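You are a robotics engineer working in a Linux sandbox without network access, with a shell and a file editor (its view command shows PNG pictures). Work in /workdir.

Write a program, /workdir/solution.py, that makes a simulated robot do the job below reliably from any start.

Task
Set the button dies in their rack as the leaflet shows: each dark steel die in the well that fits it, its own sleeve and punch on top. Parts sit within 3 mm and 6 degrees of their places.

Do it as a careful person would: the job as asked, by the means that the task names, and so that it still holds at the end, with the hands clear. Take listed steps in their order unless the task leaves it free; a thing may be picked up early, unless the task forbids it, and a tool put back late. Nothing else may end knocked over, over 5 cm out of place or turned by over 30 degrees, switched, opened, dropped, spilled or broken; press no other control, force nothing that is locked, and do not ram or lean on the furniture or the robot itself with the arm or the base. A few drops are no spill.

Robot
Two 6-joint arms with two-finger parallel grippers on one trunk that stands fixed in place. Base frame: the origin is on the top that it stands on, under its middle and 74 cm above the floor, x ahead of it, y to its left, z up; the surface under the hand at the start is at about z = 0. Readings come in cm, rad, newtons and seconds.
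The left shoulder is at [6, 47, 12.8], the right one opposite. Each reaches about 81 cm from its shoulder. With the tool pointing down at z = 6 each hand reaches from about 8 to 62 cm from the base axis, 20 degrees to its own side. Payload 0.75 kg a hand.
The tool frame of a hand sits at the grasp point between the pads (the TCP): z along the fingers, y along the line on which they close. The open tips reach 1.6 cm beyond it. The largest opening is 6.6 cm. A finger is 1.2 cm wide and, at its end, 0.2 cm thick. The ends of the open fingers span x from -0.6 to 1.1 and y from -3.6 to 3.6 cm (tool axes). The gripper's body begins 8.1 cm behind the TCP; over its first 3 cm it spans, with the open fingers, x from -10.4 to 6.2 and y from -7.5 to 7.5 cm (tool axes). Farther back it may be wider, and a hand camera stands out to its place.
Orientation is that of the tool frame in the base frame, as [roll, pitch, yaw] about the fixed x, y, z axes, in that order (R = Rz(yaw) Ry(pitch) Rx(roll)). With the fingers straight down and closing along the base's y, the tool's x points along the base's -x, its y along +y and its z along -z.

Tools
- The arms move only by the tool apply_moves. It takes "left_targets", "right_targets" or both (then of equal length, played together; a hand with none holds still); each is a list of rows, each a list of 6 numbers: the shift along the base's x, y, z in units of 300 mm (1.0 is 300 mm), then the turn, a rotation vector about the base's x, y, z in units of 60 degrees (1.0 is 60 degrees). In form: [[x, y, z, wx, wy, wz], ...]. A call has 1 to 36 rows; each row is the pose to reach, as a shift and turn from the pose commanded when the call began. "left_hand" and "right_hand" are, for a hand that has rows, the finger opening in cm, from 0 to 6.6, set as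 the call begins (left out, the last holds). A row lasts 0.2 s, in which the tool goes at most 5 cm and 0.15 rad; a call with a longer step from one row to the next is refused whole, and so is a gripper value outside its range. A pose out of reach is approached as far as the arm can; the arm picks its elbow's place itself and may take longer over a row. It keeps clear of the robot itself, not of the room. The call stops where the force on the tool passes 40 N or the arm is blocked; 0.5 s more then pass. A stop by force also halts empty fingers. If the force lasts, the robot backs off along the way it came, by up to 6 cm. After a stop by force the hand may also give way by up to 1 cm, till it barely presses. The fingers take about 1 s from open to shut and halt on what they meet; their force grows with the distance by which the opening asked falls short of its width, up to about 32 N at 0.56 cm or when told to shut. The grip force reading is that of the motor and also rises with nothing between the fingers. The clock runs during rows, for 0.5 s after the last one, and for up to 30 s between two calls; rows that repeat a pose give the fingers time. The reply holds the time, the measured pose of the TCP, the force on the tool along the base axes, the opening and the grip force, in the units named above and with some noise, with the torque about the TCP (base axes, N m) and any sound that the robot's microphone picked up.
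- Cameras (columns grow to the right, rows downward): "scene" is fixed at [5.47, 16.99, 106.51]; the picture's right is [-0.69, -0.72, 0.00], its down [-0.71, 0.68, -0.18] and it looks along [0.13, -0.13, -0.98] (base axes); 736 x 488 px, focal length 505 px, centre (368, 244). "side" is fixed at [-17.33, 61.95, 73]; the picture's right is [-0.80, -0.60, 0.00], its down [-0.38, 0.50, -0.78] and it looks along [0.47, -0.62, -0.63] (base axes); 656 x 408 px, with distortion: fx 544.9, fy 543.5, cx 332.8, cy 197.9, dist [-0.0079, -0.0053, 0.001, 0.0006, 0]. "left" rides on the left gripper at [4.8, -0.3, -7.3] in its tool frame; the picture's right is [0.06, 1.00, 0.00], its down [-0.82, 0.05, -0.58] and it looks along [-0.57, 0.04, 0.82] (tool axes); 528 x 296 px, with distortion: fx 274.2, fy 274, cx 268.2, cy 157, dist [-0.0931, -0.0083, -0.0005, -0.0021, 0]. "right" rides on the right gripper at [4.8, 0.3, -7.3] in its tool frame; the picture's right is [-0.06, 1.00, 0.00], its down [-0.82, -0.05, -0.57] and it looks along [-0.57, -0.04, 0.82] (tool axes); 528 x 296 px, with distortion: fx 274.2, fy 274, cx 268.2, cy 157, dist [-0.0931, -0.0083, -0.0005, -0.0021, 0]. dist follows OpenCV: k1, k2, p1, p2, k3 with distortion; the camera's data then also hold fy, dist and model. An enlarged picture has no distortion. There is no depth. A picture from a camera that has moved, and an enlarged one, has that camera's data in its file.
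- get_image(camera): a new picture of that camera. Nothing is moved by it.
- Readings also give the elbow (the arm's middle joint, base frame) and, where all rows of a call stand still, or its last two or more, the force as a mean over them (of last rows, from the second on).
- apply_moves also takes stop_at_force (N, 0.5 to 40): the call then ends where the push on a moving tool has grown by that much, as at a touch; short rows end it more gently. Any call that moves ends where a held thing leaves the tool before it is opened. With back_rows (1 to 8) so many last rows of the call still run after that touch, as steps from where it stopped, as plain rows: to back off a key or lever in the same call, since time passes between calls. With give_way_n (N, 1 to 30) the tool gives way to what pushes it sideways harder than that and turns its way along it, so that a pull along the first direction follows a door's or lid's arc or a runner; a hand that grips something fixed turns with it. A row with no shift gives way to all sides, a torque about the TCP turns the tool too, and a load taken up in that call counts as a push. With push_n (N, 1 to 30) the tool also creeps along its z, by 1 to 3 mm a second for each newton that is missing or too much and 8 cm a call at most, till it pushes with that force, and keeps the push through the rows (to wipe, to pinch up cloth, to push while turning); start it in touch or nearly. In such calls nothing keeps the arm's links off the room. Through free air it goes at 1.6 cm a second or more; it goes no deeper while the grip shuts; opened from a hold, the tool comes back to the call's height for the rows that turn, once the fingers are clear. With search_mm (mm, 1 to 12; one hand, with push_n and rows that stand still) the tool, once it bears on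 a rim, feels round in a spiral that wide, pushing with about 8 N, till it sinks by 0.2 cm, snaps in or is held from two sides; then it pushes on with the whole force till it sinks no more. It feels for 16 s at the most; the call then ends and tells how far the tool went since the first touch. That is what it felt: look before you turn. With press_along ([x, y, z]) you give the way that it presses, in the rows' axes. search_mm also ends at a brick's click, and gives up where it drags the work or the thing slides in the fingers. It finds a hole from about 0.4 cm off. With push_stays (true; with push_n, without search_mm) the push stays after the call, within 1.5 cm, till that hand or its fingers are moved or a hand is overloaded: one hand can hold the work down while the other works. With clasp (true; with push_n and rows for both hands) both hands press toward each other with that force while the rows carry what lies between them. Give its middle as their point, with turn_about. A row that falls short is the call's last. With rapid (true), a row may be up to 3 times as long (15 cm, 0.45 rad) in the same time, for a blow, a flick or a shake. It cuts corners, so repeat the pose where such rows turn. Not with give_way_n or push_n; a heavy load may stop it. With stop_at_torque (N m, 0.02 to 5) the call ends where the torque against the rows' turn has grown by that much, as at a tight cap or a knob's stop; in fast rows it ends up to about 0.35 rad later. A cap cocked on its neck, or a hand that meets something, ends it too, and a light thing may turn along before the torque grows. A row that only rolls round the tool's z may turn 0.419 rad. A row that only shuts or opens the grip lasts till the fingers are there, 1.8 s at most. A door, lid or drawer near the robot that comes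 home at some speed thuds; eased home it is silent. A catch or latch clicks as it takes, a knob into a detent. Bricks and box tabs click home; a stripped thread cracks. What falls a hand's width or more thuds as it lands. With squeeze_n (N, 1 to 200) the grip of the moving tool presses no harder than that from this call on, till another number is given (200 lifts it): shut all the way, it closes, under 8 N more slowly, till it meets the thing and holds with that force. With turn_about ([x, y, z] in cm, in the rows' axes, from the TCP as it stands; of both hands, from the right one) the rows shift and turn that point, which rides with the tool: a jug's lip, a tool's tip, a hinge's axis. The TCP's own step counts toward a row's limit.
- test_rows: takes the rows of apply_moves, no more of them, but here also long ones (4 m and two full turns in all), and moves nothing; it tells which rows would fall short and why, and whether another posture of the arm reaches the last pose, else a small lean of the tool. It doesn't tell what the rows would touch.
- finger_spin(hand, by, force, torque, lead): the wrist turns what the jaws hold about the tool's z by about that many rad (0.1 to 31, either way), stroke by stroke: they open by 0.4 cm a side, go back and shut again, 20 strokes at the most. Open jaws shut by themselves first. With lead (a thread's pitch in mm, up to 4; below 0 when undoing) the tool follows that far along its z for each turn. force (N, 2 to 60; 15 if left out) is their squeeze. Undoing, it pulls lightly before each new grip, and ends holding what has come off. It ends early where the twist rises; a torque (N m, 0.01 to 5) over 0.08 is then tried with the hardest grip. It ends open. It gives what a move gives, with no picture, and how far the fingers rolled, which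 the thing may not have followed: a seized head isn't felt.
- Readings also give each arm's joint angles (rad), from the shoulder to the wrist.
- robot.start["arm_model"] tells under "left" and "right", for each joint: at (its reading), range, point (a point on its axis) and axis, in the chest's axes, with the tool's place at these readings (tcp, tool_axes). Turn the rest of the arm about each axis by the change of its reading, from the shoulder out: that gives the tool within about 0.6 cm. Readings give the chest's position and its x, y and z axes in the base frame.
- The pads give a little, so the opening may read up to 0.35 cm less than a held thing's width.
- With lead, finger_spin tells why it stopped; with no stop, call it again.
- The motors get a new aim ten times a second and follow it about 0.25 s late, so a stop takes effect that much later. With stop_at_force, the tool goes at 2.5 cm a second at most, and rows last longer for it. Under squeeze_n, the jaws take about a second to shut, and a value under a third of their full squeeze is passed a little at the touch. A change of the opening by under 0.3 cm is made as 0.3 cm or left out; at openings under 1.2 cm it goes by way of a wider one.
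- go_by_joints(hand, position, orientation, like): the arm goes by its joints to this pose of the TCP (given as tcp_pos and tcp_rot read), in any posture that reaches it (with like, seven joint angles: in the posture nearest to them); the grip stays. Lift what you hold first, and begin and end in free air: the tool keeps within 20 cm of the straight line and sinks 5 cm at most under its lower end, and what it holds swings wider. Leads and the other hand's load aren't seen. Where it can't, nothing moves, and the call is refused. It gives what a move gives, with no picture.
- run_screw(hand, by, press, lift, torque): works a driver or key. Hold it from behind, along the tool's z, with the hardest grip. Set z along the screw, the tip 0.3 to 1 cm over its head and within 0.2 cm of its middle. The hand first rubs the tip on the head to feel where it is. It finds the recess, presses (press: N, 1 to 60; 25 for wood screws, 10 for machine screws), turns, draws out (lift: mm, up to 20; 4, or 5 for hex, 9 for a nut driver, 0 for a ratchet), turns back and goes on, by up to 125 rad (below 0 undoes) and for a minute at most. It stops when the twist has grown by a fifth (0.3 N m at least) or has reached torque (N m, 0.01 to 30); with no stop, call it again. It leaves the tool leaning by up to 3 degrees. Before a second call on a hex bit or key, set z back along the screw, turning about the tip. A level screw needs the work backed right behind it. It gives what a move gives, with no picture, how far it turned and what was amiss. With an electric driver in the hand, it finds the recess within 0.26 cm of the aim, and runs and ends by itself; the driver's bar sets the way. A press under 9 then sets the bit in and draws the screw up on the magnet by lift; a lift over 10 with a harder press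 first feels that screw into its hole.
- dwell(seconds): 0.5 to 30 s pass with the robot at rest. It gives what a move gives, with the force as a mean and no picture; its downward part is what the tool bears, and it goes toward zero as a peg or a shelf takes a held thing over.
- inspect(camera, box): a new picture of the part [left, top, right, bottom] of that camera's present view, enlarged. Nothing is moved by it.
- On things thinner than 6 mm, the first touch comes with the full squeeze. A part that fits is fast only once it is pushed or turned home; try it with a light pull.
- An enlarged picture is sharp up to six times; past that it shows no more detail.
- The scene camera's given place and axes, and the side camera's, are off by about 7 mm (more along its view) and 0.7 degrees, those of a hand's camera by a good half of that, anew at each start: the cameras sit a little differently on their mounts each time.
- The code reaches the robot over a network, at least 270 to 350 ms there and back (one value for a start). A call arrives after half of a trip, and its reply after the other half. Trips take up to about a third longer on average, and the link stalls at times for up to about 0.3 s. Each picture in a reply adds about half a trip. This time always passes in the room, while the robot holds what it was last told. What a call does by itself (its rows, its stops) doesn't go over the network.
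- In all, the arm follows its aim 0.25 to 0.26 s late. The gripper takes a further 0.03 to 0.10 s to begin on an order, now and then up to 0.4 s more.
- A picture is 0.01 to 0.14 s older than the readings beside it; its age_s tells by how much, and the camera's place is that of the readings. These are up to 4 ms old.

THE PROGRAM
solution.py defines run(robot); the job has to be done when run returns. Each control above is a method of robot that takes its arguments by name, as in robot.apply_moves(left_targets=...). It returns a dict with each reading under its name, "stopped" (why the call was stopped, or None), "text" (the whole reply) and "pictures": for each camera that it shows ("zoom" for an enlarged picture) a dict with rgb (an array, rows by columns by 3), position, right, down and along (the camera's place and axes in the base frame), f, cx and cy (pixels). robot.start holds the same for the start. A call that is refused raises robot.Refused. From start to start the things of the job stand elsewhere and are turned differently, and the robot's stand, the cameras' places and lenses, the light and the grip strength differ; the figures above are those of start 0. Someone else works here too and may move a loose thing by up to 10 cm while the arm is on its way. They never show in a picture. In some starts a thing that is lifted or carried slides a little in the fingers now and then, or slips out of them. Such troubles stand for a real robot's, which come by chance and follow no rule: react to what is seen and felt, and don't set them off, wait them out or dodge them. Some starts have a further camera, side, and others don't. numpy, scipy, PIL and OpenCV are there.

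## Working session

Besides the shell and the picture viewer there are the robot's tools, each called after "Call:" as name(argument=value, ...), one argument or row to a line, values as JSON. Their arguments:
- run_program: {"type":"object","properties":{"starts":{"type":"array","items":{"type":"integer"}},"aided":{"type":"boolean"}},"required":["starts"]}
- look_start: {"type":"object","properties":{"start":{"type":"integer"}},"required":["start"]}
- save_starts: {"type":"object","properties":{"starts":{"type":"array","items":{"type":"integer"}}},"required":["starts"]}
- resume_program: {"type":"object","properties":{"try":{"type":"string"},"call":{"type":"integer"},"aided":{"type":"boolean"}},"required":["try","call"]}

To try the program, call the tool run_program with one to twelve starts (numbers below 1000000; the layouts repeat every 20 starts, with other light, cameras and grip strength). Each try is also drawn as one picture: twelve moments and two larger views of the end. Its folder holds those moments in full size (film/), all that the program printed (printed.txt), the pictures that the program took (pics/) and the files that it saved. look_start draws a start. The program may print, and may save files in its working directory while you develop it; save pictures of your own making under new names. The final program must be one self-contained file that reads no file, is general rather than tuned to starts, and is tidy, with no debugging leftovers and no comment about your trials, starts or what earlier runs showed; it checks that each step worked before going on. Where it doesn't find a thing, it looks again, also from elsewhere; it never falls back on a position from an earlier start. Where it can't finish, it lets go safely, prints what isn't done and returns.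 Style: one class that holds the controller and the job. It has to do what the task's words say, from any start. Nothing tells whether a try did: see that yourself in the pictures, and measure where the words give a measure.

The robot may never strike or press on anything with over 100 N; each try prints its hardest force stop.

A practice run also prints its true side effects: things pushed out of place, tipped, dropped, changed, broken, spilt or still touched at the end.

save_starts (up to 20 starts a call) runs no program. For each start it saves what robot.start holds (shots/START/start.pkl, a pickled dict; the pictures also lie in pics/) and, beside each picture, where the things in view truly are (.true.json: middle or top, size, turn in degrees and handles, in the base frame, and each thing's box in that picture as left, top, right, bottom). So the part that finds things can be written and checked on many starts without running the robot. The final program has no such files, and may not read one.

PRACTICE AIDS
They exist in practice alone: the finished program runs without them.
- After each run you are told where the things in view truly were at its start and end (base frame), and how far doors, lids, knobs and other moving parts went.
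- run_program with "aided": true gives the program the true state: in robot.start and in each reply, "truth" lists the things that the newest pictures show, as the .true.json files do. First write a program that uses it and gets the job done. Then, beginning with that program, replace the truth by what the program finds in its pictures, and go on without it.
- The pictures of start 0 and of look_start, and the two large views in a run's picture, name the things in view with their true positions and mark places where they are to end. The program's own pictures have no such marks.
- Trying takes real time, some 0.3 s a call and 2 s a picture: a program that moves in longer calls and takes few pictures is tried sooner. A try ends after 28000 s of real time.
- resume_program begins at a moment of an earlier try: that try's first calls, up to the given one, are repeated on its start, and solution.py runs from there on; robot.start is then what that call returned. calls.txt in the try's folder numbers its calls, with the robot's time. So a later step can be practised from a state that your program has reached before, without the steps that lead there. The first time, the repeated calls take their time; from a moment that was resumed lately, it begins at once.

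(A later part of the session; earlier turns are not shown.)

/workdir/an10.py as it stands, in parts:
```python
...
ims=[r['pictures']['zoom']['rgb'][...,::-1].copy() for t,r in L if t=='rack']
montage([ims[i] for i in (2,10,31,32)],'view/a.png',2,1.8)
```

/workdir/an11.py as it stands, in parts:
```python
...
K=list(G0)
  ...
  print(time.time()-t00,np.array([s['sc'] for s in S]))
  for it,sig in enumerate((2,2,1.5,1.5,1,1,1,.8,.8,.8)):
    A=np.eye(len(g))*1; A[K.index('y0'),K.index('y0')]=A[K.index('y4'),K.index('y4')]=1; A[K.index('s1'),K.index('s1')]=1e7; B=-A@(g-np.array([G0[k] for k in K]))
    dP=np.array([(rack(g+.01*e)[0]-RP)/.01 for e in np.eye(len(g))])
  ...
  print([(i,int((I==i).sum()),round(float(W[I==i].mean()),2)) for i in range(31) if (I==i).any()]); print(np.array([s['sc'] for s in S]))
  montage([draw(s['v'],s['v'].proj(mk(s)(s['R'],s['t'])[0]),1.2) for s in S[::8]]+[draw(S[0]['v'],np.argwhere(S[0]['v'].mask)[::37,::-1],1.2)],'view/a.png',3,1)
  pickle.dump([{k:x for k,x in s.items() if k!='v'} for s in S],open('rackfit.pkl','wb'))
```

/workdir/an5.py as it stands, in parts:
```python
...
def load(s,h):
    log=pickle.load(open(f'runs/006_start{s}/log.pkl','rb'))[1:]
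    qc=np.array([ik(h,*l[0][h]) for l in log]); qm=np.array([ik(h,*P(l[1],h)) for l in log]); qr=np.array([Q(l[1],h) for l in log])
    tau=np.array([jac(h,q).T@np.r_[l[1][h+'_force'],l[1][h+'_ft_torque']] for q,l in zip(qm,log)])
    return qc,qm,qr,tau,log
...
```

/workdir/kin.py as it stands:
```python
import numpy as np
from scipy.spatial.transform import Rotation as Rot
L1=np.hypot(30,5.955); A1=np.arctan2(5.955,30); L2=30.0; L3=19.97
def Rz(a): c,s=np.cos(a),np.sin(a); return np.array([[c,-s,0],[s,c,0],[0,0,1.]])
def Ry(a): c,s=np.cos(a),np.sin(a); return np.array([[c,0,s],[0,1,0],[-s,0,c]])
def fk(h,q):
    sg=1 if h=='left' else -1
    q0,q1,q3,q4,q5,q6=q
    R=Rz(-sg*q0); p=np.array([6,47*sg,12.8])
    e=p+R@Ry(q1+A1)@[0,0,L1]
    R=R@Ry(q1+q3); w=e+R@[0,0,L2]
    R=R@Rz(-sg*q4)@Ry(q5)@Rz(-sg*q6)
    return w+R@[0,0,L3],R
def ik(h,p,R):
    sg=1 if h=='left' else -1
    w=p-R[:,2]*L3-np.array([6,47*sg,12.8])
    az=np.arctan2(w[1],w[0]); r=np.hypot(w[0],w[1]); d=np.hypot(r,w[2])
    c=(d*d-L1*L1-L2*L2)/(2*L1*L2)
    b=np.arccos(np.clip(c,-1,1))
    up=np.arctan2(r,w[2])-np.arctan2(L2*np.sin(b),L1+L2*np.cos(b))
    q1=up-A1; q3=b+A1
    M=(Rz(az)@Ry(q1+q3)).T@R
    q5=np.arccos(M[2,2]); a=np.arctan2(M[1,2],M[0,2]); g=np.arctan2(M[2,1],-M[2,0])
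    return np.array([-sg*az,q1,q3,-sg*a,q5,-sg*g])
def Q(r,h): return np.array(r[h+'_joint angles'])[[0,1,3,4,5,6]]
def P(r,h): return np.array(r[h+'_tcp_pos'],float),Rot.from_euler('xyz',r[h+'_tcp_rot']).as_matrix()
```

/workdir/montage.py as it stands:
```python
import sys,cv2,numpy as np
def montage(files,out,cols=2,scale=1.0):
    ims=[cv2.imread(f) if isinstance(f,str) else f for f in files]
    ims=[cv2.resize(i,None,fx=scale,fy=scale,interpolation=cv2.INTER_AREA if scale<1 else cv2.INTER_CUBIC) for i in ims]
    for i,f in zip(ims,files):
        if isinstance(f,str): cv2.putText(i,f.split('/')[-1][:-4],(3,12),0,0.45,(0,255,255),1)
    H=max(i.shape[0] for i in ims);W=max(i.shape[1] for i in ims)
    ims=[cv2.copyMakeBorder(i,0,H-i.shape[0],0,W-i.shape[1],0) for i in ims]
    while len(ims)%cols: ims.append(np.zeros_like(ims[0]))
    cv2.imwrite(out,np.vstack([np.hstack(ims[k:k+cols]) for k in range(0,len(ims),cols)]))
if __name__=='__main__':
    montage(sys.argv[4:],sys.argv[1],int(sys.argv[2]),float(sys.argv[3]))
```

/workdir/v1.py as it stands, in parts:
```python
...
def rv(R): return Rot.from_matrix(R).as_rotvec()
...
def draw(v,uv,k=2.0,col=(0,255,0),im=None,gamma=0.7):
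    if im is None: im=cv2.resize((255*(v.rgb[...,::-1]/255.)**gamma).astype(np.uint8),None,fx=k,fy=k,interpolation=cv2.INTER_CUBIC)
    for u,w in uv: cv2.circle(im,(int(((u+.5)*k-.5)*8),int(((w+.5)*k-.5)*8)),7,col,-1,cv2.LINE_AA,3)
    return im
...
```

View /workdir/view/a.png

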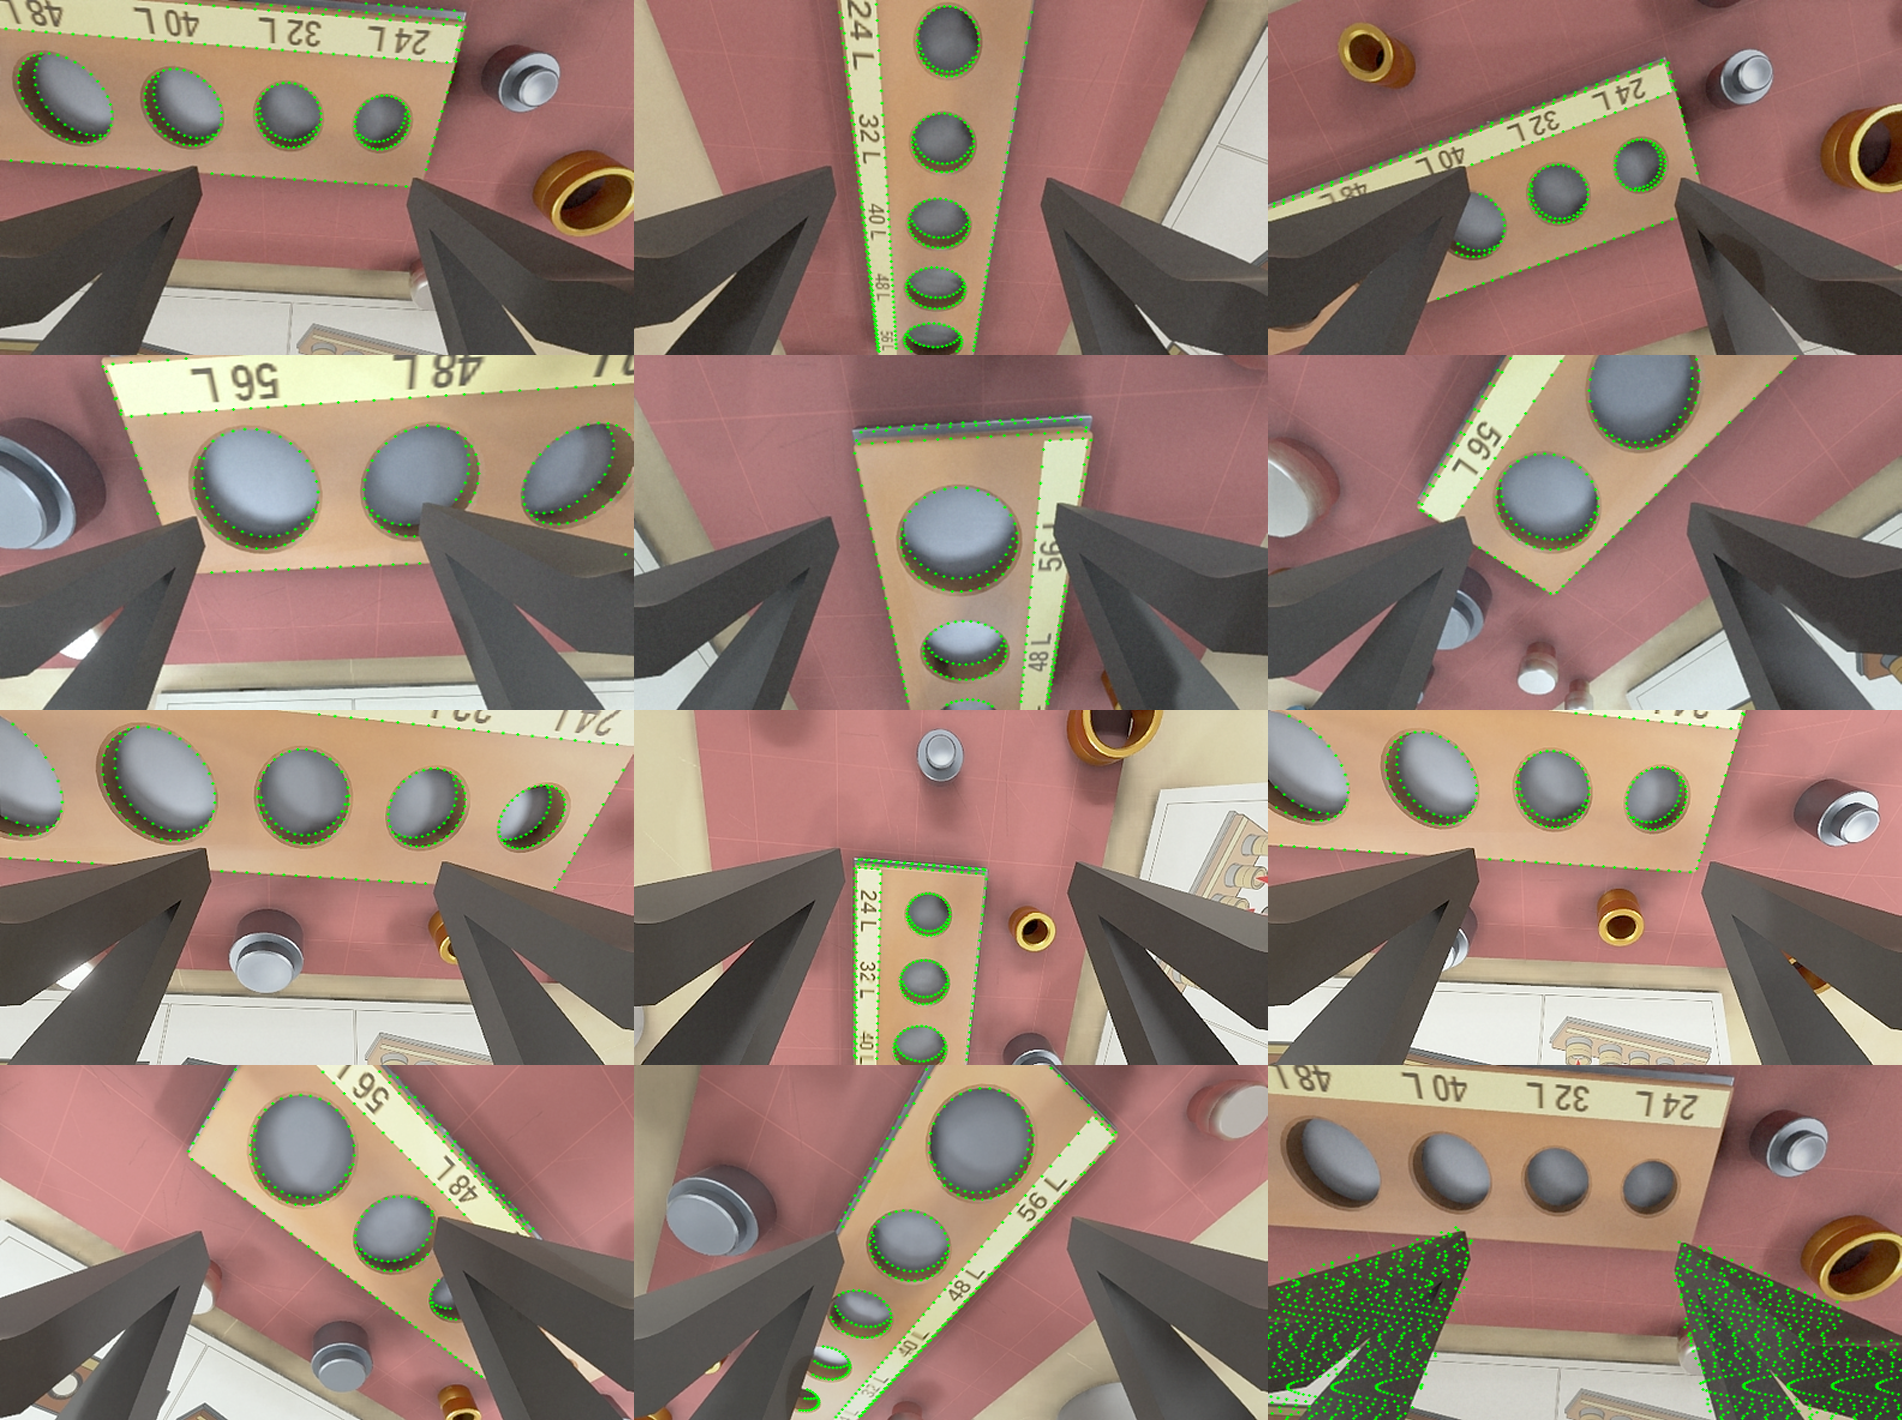

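```bash
cd /workdir; python3 - <<'E'
s=open('an11.py').read()
a=s.index('G0=dict'); b=s.index('\n',a)
s=s[:a]+"G0=dict(a=.25,b=.05,c=.2,d=1.4,l0=-3.8,l1=-2.4,l2=14.0,w0=4,w1=14.2,wz=.15,s0=4.28,s1=14.45,sz=1.55,wx=.6,y0=11.4,y1=6.75,y2=1.6,y3=-4.05,y4=-10.2,lz=0.02,b0=4.3)"+s[b:]
s=s.replace("A[K.index('y0'),K.index('y0')]=A[K.index('y4'),K.index('y4')]=1; A[K.index('s1'),K.index('s1')]=1e7;","A[K.index('y0'),K.index('y0')]=A[K.index('y4'),K.index('y4')]=A[K.index('lz'),K.index('lz')]=A[K.index('w0'),K.index('w0')]=1e9;")
s=s.replace("(2,2,1.5,1.5,1,1,1,.8,.8,.8)","(1,.8,.8,.8,.7,.7,.7)").replace("g+1.5*","g+1.2*").replace("S[::8]","S[2::16]").replace(",1.2) for s in",",1.8) for s in").replace("+[draw(S[0]['v'],np.argwhere(S[0]['v'].mask)[::37,::-1],1.2)],'view/a.png',3",",'view/a.png',2")
open('an11.py','w').write(s)
E
python3 an11.py | cut -c1-700 | grep -v '^ 0\.'
cat > an12.py <<'E'
import pickle,numpy as np
from v1 import *
from kin import fk,ik
np.set_printoptions(precision=2,suppress=True,linewidth=220)
S=pickle.load(open('rackfit.pkl','rb'))
for st in(0,7):
  for h in('left','right'):
    print(st,h)
    for s in S:
        if s['st']!=st or s['h']!=h: continue
        pt=s['R'].T@(s['p']-s['t'])+s['C']; Rt=s['R'].T@s['Rt']
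        q=ik(h,s['p'],s['Rt'])
        print(q,'dp',pt-s['p'],'dR',np.degrees(rv(Rt@s['Rt'].T)),'dq',np.degrees(ik(h,pt,Rt)-q))
E
python3 an12.py
```

```text
11.546791315078735 [0.689 0.678 0.663 0.692 0.68  0.686 0.727 0.727 0.667 0.668 0.657 0.678 0.616 0.683 0.709 0.703 0.703 0.726 0.727 0.706 0.683 0.675 0.678 0.673 0.659 0.654 0.642 0.669 0.729 0.726 0.688 0.689 0.685
0.6962082480984804 {'a': 0.18, 'b': 0.05, 'c': 0.19, 'd': 1.28, 'l0': -3.84, 'l1': -2.4, 'l2': 14.03, 'w0': 4.0, 'w1': 14.21, 'wz': 0.16, 's0': 4.27, 's1': 14.42, 'sz': 1.49, 'wx': 0.59, 'y0': 11.4, 'y1': 6.75, 'y2': 1.6, 'y3': -4.05, 'y4': -10.2, 'lz': 0.02, 'b0': 4.3}
0.7748276862197708 
0.7822008627126489 
0.7826810329476482 {'a': 0.18, 'b': 0.05, 'c': 0.2, 'd': 1.24, 'l0': -3.83, 'l1': -2.4, 'l2': 14.03, 'w0': 4.0, 'w1': 14.21, 'wz': 0.17, 's0': 4.28, 's1': 14.37, 'sz': 1.51, 'wx': 0.59, 'y0': 11.4, 'y1': 6.75, 'y2': 1.6, 'y3': -4.05, 'y4': -10.2, 'lz': 0.02, 'b0': 4.3}
0.7678543043289919 
0.7709060640558004 
0.7713861910672705 {'a': 0.19, 'b': 0.05, 'c': 0.19, 'd': 1.23, 'l0': -3.83, 'l1': -2.4, 'l2': 14.02, 'w0': 4.0, 'w1': 14.2, 'wz': 0.16, 's0': 4.28, 's1': 14.36, 'sz': 1.52, 'wx': 0.59, 'y0': 11.4, 'y1': 6.75, 'y2': 1.6, 'y3': -4.05, 'y4': -10.2, 'lz': 0.02, 'b0': 4.3}
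[(0, 1691, 0.65), (1, 1497, 0.93), (2, 748, 0.67), (3, 2051, 0.63), (4, 1806, 0.93), (5, 964, 0.68), (6, 2219, 0.62), (7, 1771, 0.91), (8, 1048, 0.69), (9, 2185, 0.63), (10, 1870, 0.9), (11, 1080, 0.69), (12, 1777, 0.61), (13, 1604, 0.9), (14, 955, 0.67), (15, 1835, 0.74), (16, 133, 0.76), (17, 2474, 0.92), (18, 143, 0.8), (19, 1763, 0.68), (20, 621, 0.81), (21, 2512, 0.89), (22, 641, 0.81), (23, 317, 0.78), (24, 152, 0.84), (25, 147, 0.81), (26, 144, 0.7), (27, 4, 0.06), (28, 144, 0.76), (29, 4, 0.0), (30, 144, 0.78)]
[0.781 0.771 0.766 0.775 0.771 0.769 0.784 0.786 0.709 0.762 0.758 0.765 0.61  0.712 0.748 0.758 0.707 0.806 0.828 0.771 0.774 0.767 0.772 0.778 0.781 0.764 0.764 0.752 0.794 0.798 0.723 0.776 0.799
0 left
[ 1.03  0.44  1.31 -0.    1.39  1.03] dp [-0.02 -0.05  0.11] dR [-0.86 -0.69  0.4 ] dq [ 0.12 -0.76  1.02 -0.15 -1.35  0.55]
[1.03 0.46 1.32 0.   1.36 1.03] dp [-0.03 -0.06  0.09] dR [-0.79 -0.56  0.44] dq [ 0.1  -0.64  0.88 -0.08 -1.21  0.55]
[ 1.03  0.48  1.38 -0.    1.27  1.03] dp [-0.02 -0.08  0.09] dR [-0.76 -0.52  0.51] dq [ 0.1  -0.55  0.74 -0.07 -1.11  0.63]
[1.09 0.67 0.94 0.   1.54 1.08] dp [ 0.   -0.08  0.14] dR [-0.82 -0.49  0.44] dq [ 0.06 -0.73  1.04 -0.06 -1.26  0.5 ]
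[1.09 0.66 0.99 0.   1.49 1.08] dp [-0.01 -0.09  0.12] dR [-0.71 -0.49  0.38] dq [ 0.1  -0.61  0.87 -0.1  -1.11  0.48]
[ 0.98  0.34  1.48 -0.    1.33  0.98] dp [-0.01 -0.03  0.09] dR [-0.78 -0.56  0.47] dq [ 0.04 -0.63  0.8  -0.04 -1.12  0.52]
[1.03 0.45 1.31 0.   1.39 0.22] dp [-0.12 -0.07  0.12] dR [-1.04 -1.08  0.4 ] dq [ 0.33 -1.07  1.52 -0.41 -1.89  0.82]
[1.03 0.45 1.34 0.   1.34 0.23] dp [-0.11 -0.09  0.11] dR [-1.04 -0.85  0.39] dq [ 0.26 -0.92  1.3  -0.21 -1.71  0.7 ]
[ 1.03  0.45  1.3  -0.    1.4  -0.54] dp [ 0.   -0.06  0.06] dR [-1.36  0.25  0.38] dq [-0.35 -0.66  0.96  0.94 -1.33 -0.15]
[ 0.98  0.36  1.54 -0.    1.23 -0.59] dp [-0.05 -0.09  0.1 ] dR [-1.26 -0.    0.38] dq [-0.2  -0.64  0.81  0.75 -1.21 -0.07]
[ 0.98  0.37  1.57  0.    1.19 -0.59] dp [-0.07 -0.05  0.15] dR [-1.11 -0.25  0.43] dq [-0.07 -0.75  0.89  0.44 -1.21  0.18]
[ 1.08  0.64  1.08 -0.    1.43 -0.49] dp [-0.08 -0.14  0.2 ] dR [-1.22 -0.1   0.43] dq [-0.04 -0.8   1.03  0.49 -1.35  0.31]
[ 1.02  0.43  1.22 -0.15  1.75 -0.55] dp [ 0.08 -0.13  0.24] dR [-0.76  0.41  0.17] dq [-0.32 -0.01 -0.58  0.69  0.13 -0.22]
[ 0.76  0.07  2.02  0.53  0.77 -1.14] dp [-0.02  0.07  0.19] dR [-0.78 -0.24  0.76] dq [-0.12 -0.69  0.77  0.77 -0.86 -0.14]
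[ 1.03  0.45  1.3   0.    1.4  -1.27] dp [ 0.02 -0.08  0.12] dR [-1.04  0.76  0.34] dq [-0.46 -0.24  0.18  1.21 -0.42 -0.34]
[ 1.03  0.46  1.33  0.    1.35 -1.27] dp [ 0.   -0.15  0.12] dR [-1.24  0.61  0.41] dq [-0.39 -0.31  0.29  1.2  -0.72 -0.26]
[0.95 0.72 0.87 0.21 1.88 0.57] dp [-0.27 -0.14  0.03] dR [-0.49 -2.06  0.53] dq [ 0.73 -1.75  2.58 -1.12 -2.64  0.83]
[1.03 0.45 1.3  0.01 1.39 1.83] dp [ 0.02 -0.    0.11] dR [-0.51 -0.43  0.39] dq [ 0.03 -0.49  0.58 -0.11 -0.75  0.44]
[1.02 0.46 1.33 0.01 1.35 1.82] dp [-0.02 -0.04  0.1 ] dR [-0.4  -0.36  0.37] dq [ 0.08 -0.36  0.4  -0.1  -0.57  0.48]
[1.05 0.52 1.19 0.   1.44 2.62] dp [-0.03 -0.    0.13] dR [-0.49  0.07  0.36] dq [-0.09 -0.37  0.36  0.31 -0.38  0.22]
[ 1.03  0.44  1.3  -0.    1.39  1.04] dp [-0.04 -0.05  0.06] dR [-0.73 -0.71  0.37] dq [ 0.18 -0.68  0.99 -0.25 -1.29  0.6 ]
[ 1.03  0.46  1.34 -0.    1.35  1.03] dp [-0.04 -0.08  0.07] dR [-0.8  -0.5   0.47] dq [ 0.1  -0.59  0.83 -0.02 -1.18  0.58]
0 right
[ 0.98  0.33  1.49 -0.    1.32  0.98] dp [ 0.19 -0.11 -0.03] dR [-0.56 -0.81 -0.06] dq [ 0.16  0.06 -0.02 -1.02 -0.02  0.47]
[0.98 0.34 1.52 0.01 1.28 0.98] dp [ 0.19 -0.11 -0.07] dR [-0.64 -0.7  -0.38] dq [ 0.14  0.16 -0.12 -0.98  0.11  0.79]
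[ 0.99  0.37  1.57 -0.    1.2   0.99] dp [ 0.18 -0.09 -0.04] dR [-0.62 -0.57  0.05] dq [ 0.1   0.2  -0.23 -0.87  0.24  0.36]
[ 1.05  0.52  1.19 -0.    1.44  1.06] dp [ 0.16 -0.08 -0.01] dR [-0.61 -1.12 -0.21] dq [ 0.31  0.    0.03 -1.28 -0.04  0.7 ]
[ 1.05  0.52  1.23 -0.    1.39  1.05] dp [ 0.18 -0.07 -0.03] dR [-0.54 -0.99 -0.26] dq [ 0.23  0.06 -0.03 -1.15 -0.04  0.7 ]
[0.93 0.23 1.63 0.   1.29 0.92] dp [ 0.14 -0.16 -0.14] dR [-0.32 -1.26 -0.02] dq [ 0.3  -0.32  0.74 -1.26 -0.92  0.69]
[0.98 0.33 1.48 0.   1.32 0.18] dp [ 0.1  -0.09 -0.05] dR [-0.8  -1.28 -0.15] dq [ 0.51 -0.03  0.15 -1.56 -0.15  1.04]
[ 0.98  0.35  1.51 -0.    1.29  0.18] dp [ 0.14 -0.09 -0.06] dR [-0.82 -1.27 -0.11] dq [ 0.46  0.03  0.09 -1.57 -0.12  1.02]
[ 0.98  0.33  1.49 -0.    1.33 -0.59] dp [ 0.11 -0.08 -0.03] dR [-1.02 -1.32 -0.15] dq [ 0.57  0.09 -0.06 -1.71  0.11  1.14]
[ 0.93  0.26  1.7  -0.    1.18 -0.64] dp [ 0.15 -0.09 -0.02] dR [-1.02 -0.78  0.02] dq [ 0.36  0.27 -0.34 -1.32  0.44  0.82]
[ 0.93  0.28  1.72  0.    1.14 -0.65] dp [ 0.16 -0.08 -0.03] dR [-1.08 -0.53  0.12] dq [ 0.27  0.4  -0.54 -1.17  0.7   0.64]
[ 1.04  0.51  1.31 -0.    1.33 -0.53] dp [ 0.17 -0.03  0.02] dR [-1.04 -1.05 -0.19] dq [ 0.39  0.38 -0.65 -1.47  0.67  0.93]
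[ 0.98  0.31  1.41 -0.17  1.67 -0.59] dp [-0.04 -0.24 -0.12] dR [-0.05 -2.45 -0.29] dq [ 0.74 -1.2   2.07 -1.74 -1.88  1.73]
[ 0.66 -0.01  2.12  0.56  0.79 -1.25] dp [-0.06 -0.1  -0.19] dR [-1.46  0.14  0.37] dq [ 0.45  0.39 -0.59 -1.99  0.73  1.61]
[ 0.98  0.33  1.49 -0.    1.32 -1.32] dp [ 0.1  -0.08 -0.02] dR [-1.11 -1.63 -0.08] dq [ 0.73  0.02  0.04 -2.03  0.    1.31]
[ 0.98  0.34  1.53  0.    1.27 -1.32] dp [ 0.11 -0.06 -0.06] dR [-1.17 -1.45  0.07] dq [ 0.67  0.18 -0.13 -1.93  0.15  1.15]
[0.9  0.58 1.13 0.19 1.79 0.51] dp [ 0.16 -0.09 -0.11] dR [-1.08 -1.02 -0.21] dq [ 0.29  0.22 -0.28 -1.22  0.15  0.76]
[0.98 0.33 1.49 0.   1.32 1.78] dp [ 0.13 -0.16 -0.12] dR [-0.64 -1.02 -0.18] dq [ 0.29 -0.08  0.36 -1.24 -0.31  0.78]
[0.98 0.35 1.52 0.   1.28 1.78] dp [ 0.17 -0.12 -0.05] dR [-0.45 -0.91 -0.06] dq [ 0.18 -0.07  0.2  -1.05 -0.26  0.55]
[ 1.01  0.38  1.4  -0.    1.35  2.57] dp [ 0.11 -0.11 -0.05] dR [-0.42 -1.13 -0.13] dq [ 0.32 -0.21  0.44 -1.21 -0.47  0.72]
[ 0.98  0.33  1.48 -0.    1.33  0.98] dp [ 0.22 -0.09 -0.11] dR [-0.64 -0.7  -0.15] dq [ 0.12  0.23 -0.14 -0.96  0.06  0.5 ]
[0.98 0.34 1.52 0.   1.28 0.98] dp [ 0.22 -0.09 -0.04] dR [-0.65 -0.66 -0.08] dq [ 0.1   0.23 -0.26 -0.95  0.21  0.45]
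7 left
[1.12 0.36 1.44 0.   1.34 1.13] dp [ 0.4   0.25 -0.37] dR [ 2.35 -2.49  1.43] dq [ 0.83  0.83 -0.5  -3.31  0.82  3.  ]
[ 1.13  0.38  1.46 -0.    1.3   1.12] dp [ 0.43  0.29 -0.41] dR [ 2.45 -2.13  1.4 ] dq [ 0.65  0.98 -0.67 -3.04  1.08  2.85]
[ 1.13  0.4   1.51 -0.    1.24  1.12] dp [ 0.5   0.26 -0.37] dR [ 2.2  -1.95  1.18] dq [ 0.47  0.98 -0.77 -2.82  1.01  2.58]
[1.17 0.57 1.1  0.   1.48 1.17] dp [ 0.37  0.2  -0.42] dR [ 2.28 -2.56  1.75] dq [ 0.79  0.99 -0.82 -3.21  1.04  2.82]
[ 1.17  0.57  1.13 -0.    1.43  1.17] dp [ 0.42  0.24 -0.42] dR [ 2.27 -2.4   1.7 ] dq [ 0.67  1.   -0.85 -3.09  1.11  2.76]
[1.08 0.25 1.61 0.   1.29 1.08] dp [ 0.44  0.31 -0.41] dR [ 1.98 -2.58  1.2 ] dq [ 0.79  0.49  0.16 -3.33 -0.01  2.96]
[1.12 0.37 1.43 0.   1.35 0.32] dp [ 0.4   0.26 -0.39] dR [ 2.09 -2.35  1.48] dq [ 0.72  0.69 -0.25 -3.06  0.52  2.88]
[ 1.12  0.37  1.47 -0.    1.3   0.32] dp [ 0.41  0.23 -0.36] dR [ 2.14 -2.2   1.35] dq [ 0.68  0.83 -0.53 -2.99  0.77  2.82]
[ 1.13  0.36  1.43 -0.01  1.34 -0.45] dp [ 0.39  0.24 -0.35] dR [ 1.99 -1.77  1.47] dq [ 0.5   0.8  -0.51 -2.5   0.83  2.5 ]
[ 1.08  0.28  1.67  0.    1.19 -0.49] dp [ 0.44  0.27 -0.31] dR [ 2.03 -1.42  1.11] dq [ 0.34  0.85 -0.63 -2.35  0.93  2.3 ]
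[ 1.08  0.29  1.69  0.    1.15 -0.49] dp [ 0.39  0.29 -0.37] dR [ 1.91 -1.62  1.06] dq [ 0.45  0.73 -0.32 -2.52  0.57  2.52]
[ 1.16  0.55  1.23 -0.    1.36 -0.41] dp [ 0.36  0.24 -0.4 ] dR [ 1.87 -2.23  1.53] dq [ 0.62  0.7  -0.37 -2.81  0.59  2.74]
[ 1.12  0.34  1.37 -0.13  1.7  -0.45] dp [ 0.77  0.29 -0.28] dR [ 1.48 -1.41  1.6 ] dq [-0.42  0.93 -0.57 -1.55  0.56  1.39]
[ 0.88 -0.04  2.15  0.5   0.69 -1.03] dp [-0.09  0.22 -0.52] dR [2.03 0.25 0.13] dq [ 0.53  0.71 -0.42 -2.57  0.75  2.6 ]
[ 1.12  0.37  1.43  0.01  1.35 -1.18] dp [ 0.46  0.24 -0.36] dR [ 2.12 -1.12  1.4 ] dq [ 0.18  1.11 -1.   -1.95  1.33  2.01]
[ 1.12  0.38  1.46  0.    1.3  -1.18] dp [ 0.44  0.25 -0.36] dR [ 2.12 -1.14  1.38] dq [ 0.21  1.08 -0.97 -1.98  1.34  2.09]
[1.02 0.6  1.1  0.23 1.77 0.63] dp [ 0.34  0.32 -0.42] dR [ 3.28 -2.45  1.25] dq [ 0.68  0.85 -0.83 -2.94  1.01  2.73]
[ 1.13  0.36  1.43 -0.    1.35  1.92] dp [ 0.37  0.32 -0.35] dR [ 2.71 -2.33  1.53] dq [ 0.83  0.95 -0.71 -3.28  1.33  3.06]
[ 1.12  0.37  1.48 -0.    1.29  1.92] dp [ 0.41  0.29 -0.35] dR [ 2.59 -2.23  1.35] dq [ 0.74  0.98 -0.79 -3.22  1.28  2.94]
[ 1.14  0.43  1.33 -0.    1.38  2.71] dp [ 0.43  0.3  -0.38] dR [ 2.58 -1.81  1.59] dq [ 0.51  1.12 -1.02 -2.72  1.56  2.57]
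[1.12 0.36 1.43 0.   1.34 1.12] dp [ 0.42  0.23 -0.36] dR [ 2.39 -2.37  1.43] dq [ 0.79  0.92 -0.68 -3.23  0.97  2.92]
[1.12 0.38 1.46 0.   1.3  1.12] dp [ 0.43  0.26 -0.37] dR [ 2.45 -2.17  1.34] dq [ 0.68  0.99 -0.77 -3.09  1.12  2.83]
7 right
[1.08 0.25 1.61 0.   1.28 1.08] dp [ 0.34 -0.5  -0.03] dR [-1.05  0.52 -2.67] dq [-0.72  0.25 -0.3  -0.04  1.22  1.95]
[1.08 0.26 1.64 0.   1.24 1.09] dp [ 0.32 -0.51 -0.07] dR [-1.06  0.56 -2.67] dq [-0.73  0.26 -0.23  0.01  1.17  1.94]
[1.09 0.29 1.68 0.   1.16 1.09] dp [ 0.35 -0.47 -0.  ] dR [-0.98  0.64 -2.71] dq [-0.78  0.27 -0.4   0.12  1.29  1.88]
[1.14 0.43 1.34 0.   1.37 1.14] dp [ 0.32 -0.49 -0.02] dR [-1.05  0.13 -2.65] dq [-0.47  0.1  -0.11 -0.32  1.03  2.24]
[1.14 0.44 1.36 0.   1.34 1.14] dp [ 0.37 -0.5  -0.02] dR [-1.06  0.18 -2.71] dq [-0.56  0.15 -0.19 -0.26  1.08  2.21]
[ 1.03  0.14  1.77 -0.    1.24  1.03] dp [ 0.28 -0.5  -0.12] dR [-0.79  0.33 -2.83] dq [-0.69  0.1   0.11 -0.11  0.64  2.18]
[ 1.08  0.24  1.61 -0.    1.29  0.28] dp [ 0.2  -0.54 -0.1 ] dR [-0.63 -0.34 -2.5 ] dq [-0.32 -0.37  0.74 -0.6   0.06  2.36]
[ 1.08  0.26  1.64 -0.    1.23  0.29] dp [ 0.22 -0.46 -0.1 ] dR [-0.68 -0.1  -2.61] dq [-0.38 -0.13  0.39 -0.43  0.31  2.37]
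[ 1.08  0.25  1.61 -0.    1.29 -0.49] dp [ 0.27 -0.48 -0.03] dR [-0.79  0.29 -2.72] dq [-0.59  0.01  0.05 -0.11  0.78  2.17]
[ 1.03  0.18  1.82 -0.    1.15 -0.54] dp [ 0.3  -0.48 -0.01] dR [-0.85  0.78 -2.69] dq [-0.89  0.25 -0.31  0.27  1.2   1.7 ]
[ 1.03  0.2   1.84 -0.    1.1  -0.54] dp [ 0.24 -0.47  0.  ] dR [-0.93  0.64 -2.65] dq [-0.72  0.2  -0.28  0.1   1.21  1.89]
[ 1.13  0.42  1.44  0.    1.28 -0.44] dp [ 0.34 -0.47 -0.  ] dR [-0.92  0.48 -2.67] dq [-0.65  0.16 -0.25  0.05  1.12  2.  ]
[ 1.08  0.23  1.54 -0.14  1.65 -0.48] dp [ 0.18 -0.53 -0.13] dR [-0.19 -0.89 -2.54] dq [-0.49 -0.57  1.11 -0.28 -0.46  2.28]
[ 0.78 -0.12  2.25  0.53  0.73 -1.14] dp [ 0.09 -0.28 -0.06] dR [-0.32  2.06 -2.17] dq [-0.81  0.26 -0.25  0.32  1.18  1.93]
[ 1.08  0.25  1.61 -0.    1.29 -1.22] dp [ 0.22 -0.43 -0.03] dR [-0.73  0.13 -2.47] dq [-0.44 -0.03  0.1  -0.23  0.64  2.09]
[ 1.08  0.26  1.64  0.    1.23 -1.22] dp [ 0.23 -0.47 -0.02] dR [-0.84  0.39 -2.64] dq [-0.56  0.05 -0.03 -0.05  0.9   2.09]
[0.98 0.47 1.31 0.22 1.7  0.57] dp [ 0.28 -0.43  0.17] dR [-1.52  0.01 -2.07] dq [-0.53  0.08 -0.3  -0.24  1.09  1.98]
[ 1.08  0.25  1.61 -0.    1.29  1.88] dp [ 0.29 -0.51 -0.02] dR [-0.95  0.27 -2.61] dq [-0.59  0.06 -0.04 -0.19  0.96  2.07]
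[ 1.09  0.26  1.64 -0.    1.24  1.88] dp [ 0.3  -0.55 -0.04] dR [-1.01  0.44 -2.62] dq [-0.68  0.11 -0.08 -0.08  1.07  1.96]
[1.1  0.3  1.53 0.   1.31 2.67] dp [ 0.34 -0.55 -0.02] dR [-0.92  0.79 -2.57] dq [-0.87  0.15 -0.19  0.3   1.21  1.63]
[ 1.08  0.25  1.61 -0.    1.28  1.08] dp [ 0.35 -0.51 -0.03] dR [-1.07  0.56 -2.61] dq [-0.76  0.28 -0.33  0.01  1.26  1.85]
[ 1.08  0.26  1.64 -0.    1.24  1.08] dp [ 0.37 -0.5  -0.05] dR [-1.04  0.67 -2.67] dq [-0.83  0.34 -0.39  0.13  1.29  1.8 ]
```

```bash
cd /workdir; cat > an13.py <<'E'
import pickle,numpy as np
from kin import *
from v1 import rv
np.set_printoptions(precision=2,suppress=True,linewidth=220)
def jac(h,q):
    p,R=fk(h,q); J=[]
    for e in np.eye(6):
        p1,R1=fk(h,q+1e-5*e); J.append(np.r_[(p1-p)/100,rv(R1@R.T)]/1e-5)
    return np.array(J).T
import matplotlib
E
sed -i '$d' an13.py; cat >> an13.py <<'E'
for st in(0,7):
  L=pickle.load(open(f'runs/007_start{st}/log.pkl','rb'))
  for h in('left','right'):
    E=[];T=[];Qs=[];G=[]
    for t,r in L:
        if t=='go' and r['hand']==h:
            q=ik(h,*P(r,h)); e=q-ik(h,*r['cmd']); tau=jac(h,q).T@np.r_[r[h+'_force'],r[h+'_ft_torque']]
            E.append(e*1000);T.append(tau);Qs.append(q)
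            G.append([np.sin(q[1]+A1),np.sin(q[1]+q[2]),np.sin(q[1]+q[2]+q[4])])
    E,T,G=map(np.array,(E,T,G)); print(st,h,len(E))
    for j in range(6):
        A=np.c_[T[:,j],np.ones(len(E))]; c=np.linalg.lstsq(A,E[:,j],rcond=None)[0]; A2=np.c_[A,G]; c2=np.linalg.lstsq(A2,E[:,j],rcond=None)[0]
        print(' ',j,'sd',round(E[:,j].std(),2),c,round((E[:,j]-A@c).std(),2),'|',c2,round((E[:,j]-A2@c2).std(),2),'tau range',np.percentile(T[:,j],[5,95]))
E
python3 an13.py
```

```text
0 left 68
  0 sd 2.79 [ 0.95 -0.02] 2.78 | [  1.91 -36.65  -2.64  39.39  13.32] 2.55 tau range [-0.44  0.44]
  1 sd 15.72 [6.77 9.11] 15.09 | [   7.1  -331.51   -3.74  352.18   48.69] 13.3 tau range [-1.11  0.88]
  2 sd 8.84 [ 4.57 -9.16] 5.86 | [  4.58  13.42   2.6  -24.57  11.71] 5.65 tau range [-2.21  1.84]
  3 sd 5.39 [ 4.87 -0.1 ] 5.37 | [  2.84 -67.83  -4.28  71.8  -12.3 ] 4.66 tau range [-0.2   0.13]
  4 sd 7.01 [-1.79 22.86] 6.76 | [ -2.06  94.93  11.67 -80.88  11.27] 6.27 tau range [-1.7   1.29]
  5 sd 5.54 [-33.59  -3.26] 5.5 | [ 12.04  70.62  -6.02 -72.03   7.17] 4.63 tau range [-0.03  0.04]
0 right 68
  0 sd 3.93 [ 2.01 -0.1 ] 3.89 | [ 1.84 -1.52 -7.97  5.58 -3.22] 3.78 tau range [-0.43  0.51]
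  1 sd 14.46 [7.38 4.21] 13.92 | [  6.2  -79.75  -8.96  91.65 -17.53] 13.49 tau range [-0.92  0.75]
  2 sd 9.58 [ 6.15 -2.68] 5.36 | [  6.01   1.26  15.66 -12.26   2.63] 5.05 tau range [-1.96  1.89]
  3 sd 6.38 [0.39 0.22] 6.38 | [  2.75 -29.25   3.15  28.83 -12.02] 6.02 tau range [-0.18  0.19]
  4 sd 7.17 [-4.13 17.38] 6.21 | [ -4.16  55.3   -9.24 -34.57   3.64] 5.82 tau range [-1.44  1.11]
  5 sd 7.1 [-57.2  -3.4] 6.97 | [-42.71  -3.94 -17.68   9.97  12.09] 6.34 tau range [-0.04  0.04]
7 left 68
  0 sd 3.16 [0.46 0.22] 3.16 | [ 0.78 -8.66  5.33  6.39  8.75] 3.05 tau range [-0.37  0.4 ]
  1 sd 14.47 [8.03 8.2 ] 13.26 | [   6.73 -176.63   -2.3   192.82   13.24] 12.44 tau range [-1.03  1.22]
  2 sd 10.03 [ 5.28 -6.63] 6.94 | [  5.27  32.69  30.34 -56.96  27.45] 5.7 tau range [-2.2   2.14]
  3 sd 5.51 [4.18 0.24] 5.49 | [  6.2  -62.3   -4.03  66.88 -10.99] 4.82 tau range [-0.16  0.19]
  4 sd 6.6 [-3.21 19.21] 5.94 | [ -3.01   8.5  -23.04  23.73   1.35] 5.14 tau range [-1.65  1.17]
  5 sd 6.14 [-70.29  -4.47] 5.83 | [-46.15  57.46   3.06 -65.68  10.54] 5.24 tau range [-0.05  0.04]
7 right 68
  0 sd 3.94 [2.87 0.28] 3.87 | [  2.99  10.57   3.29 -12.26   4.26] 3.82 tau range [-0.44  0.42]
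  1 sd 12.61 [7.33 4.92] 11.55 | [   6.65 -100.37   -0.71  111.19    1.73] 11.13 tau range [-0.98  1.11]
  2 sd 9.84 [ 6.   -5.59] 5.68 | [  5.94 -14.52  11.31   4.4    7.25] 5.52 tau range [-1.97  1.95]
  3 sd 5.48 [-7.22 -0.82] 5.42 | [ -4.18 -54.51   7.12  53.17  -9.43] 4.54 tau range [-0.17  0.2 ]
  4 sd 6.16 [-2.83 19.65] 5.79 | [ -2.87 113.6   -0.71 -98.53   4.66] 4.75 tau range [-1.25  1.05]
  5 sd 6.66 [39.66 -4.27] 6.58 | [ 50.66  79.07  -8.22 -84.07   2.71] 5.66 tau range [-0.03  0.06]
```

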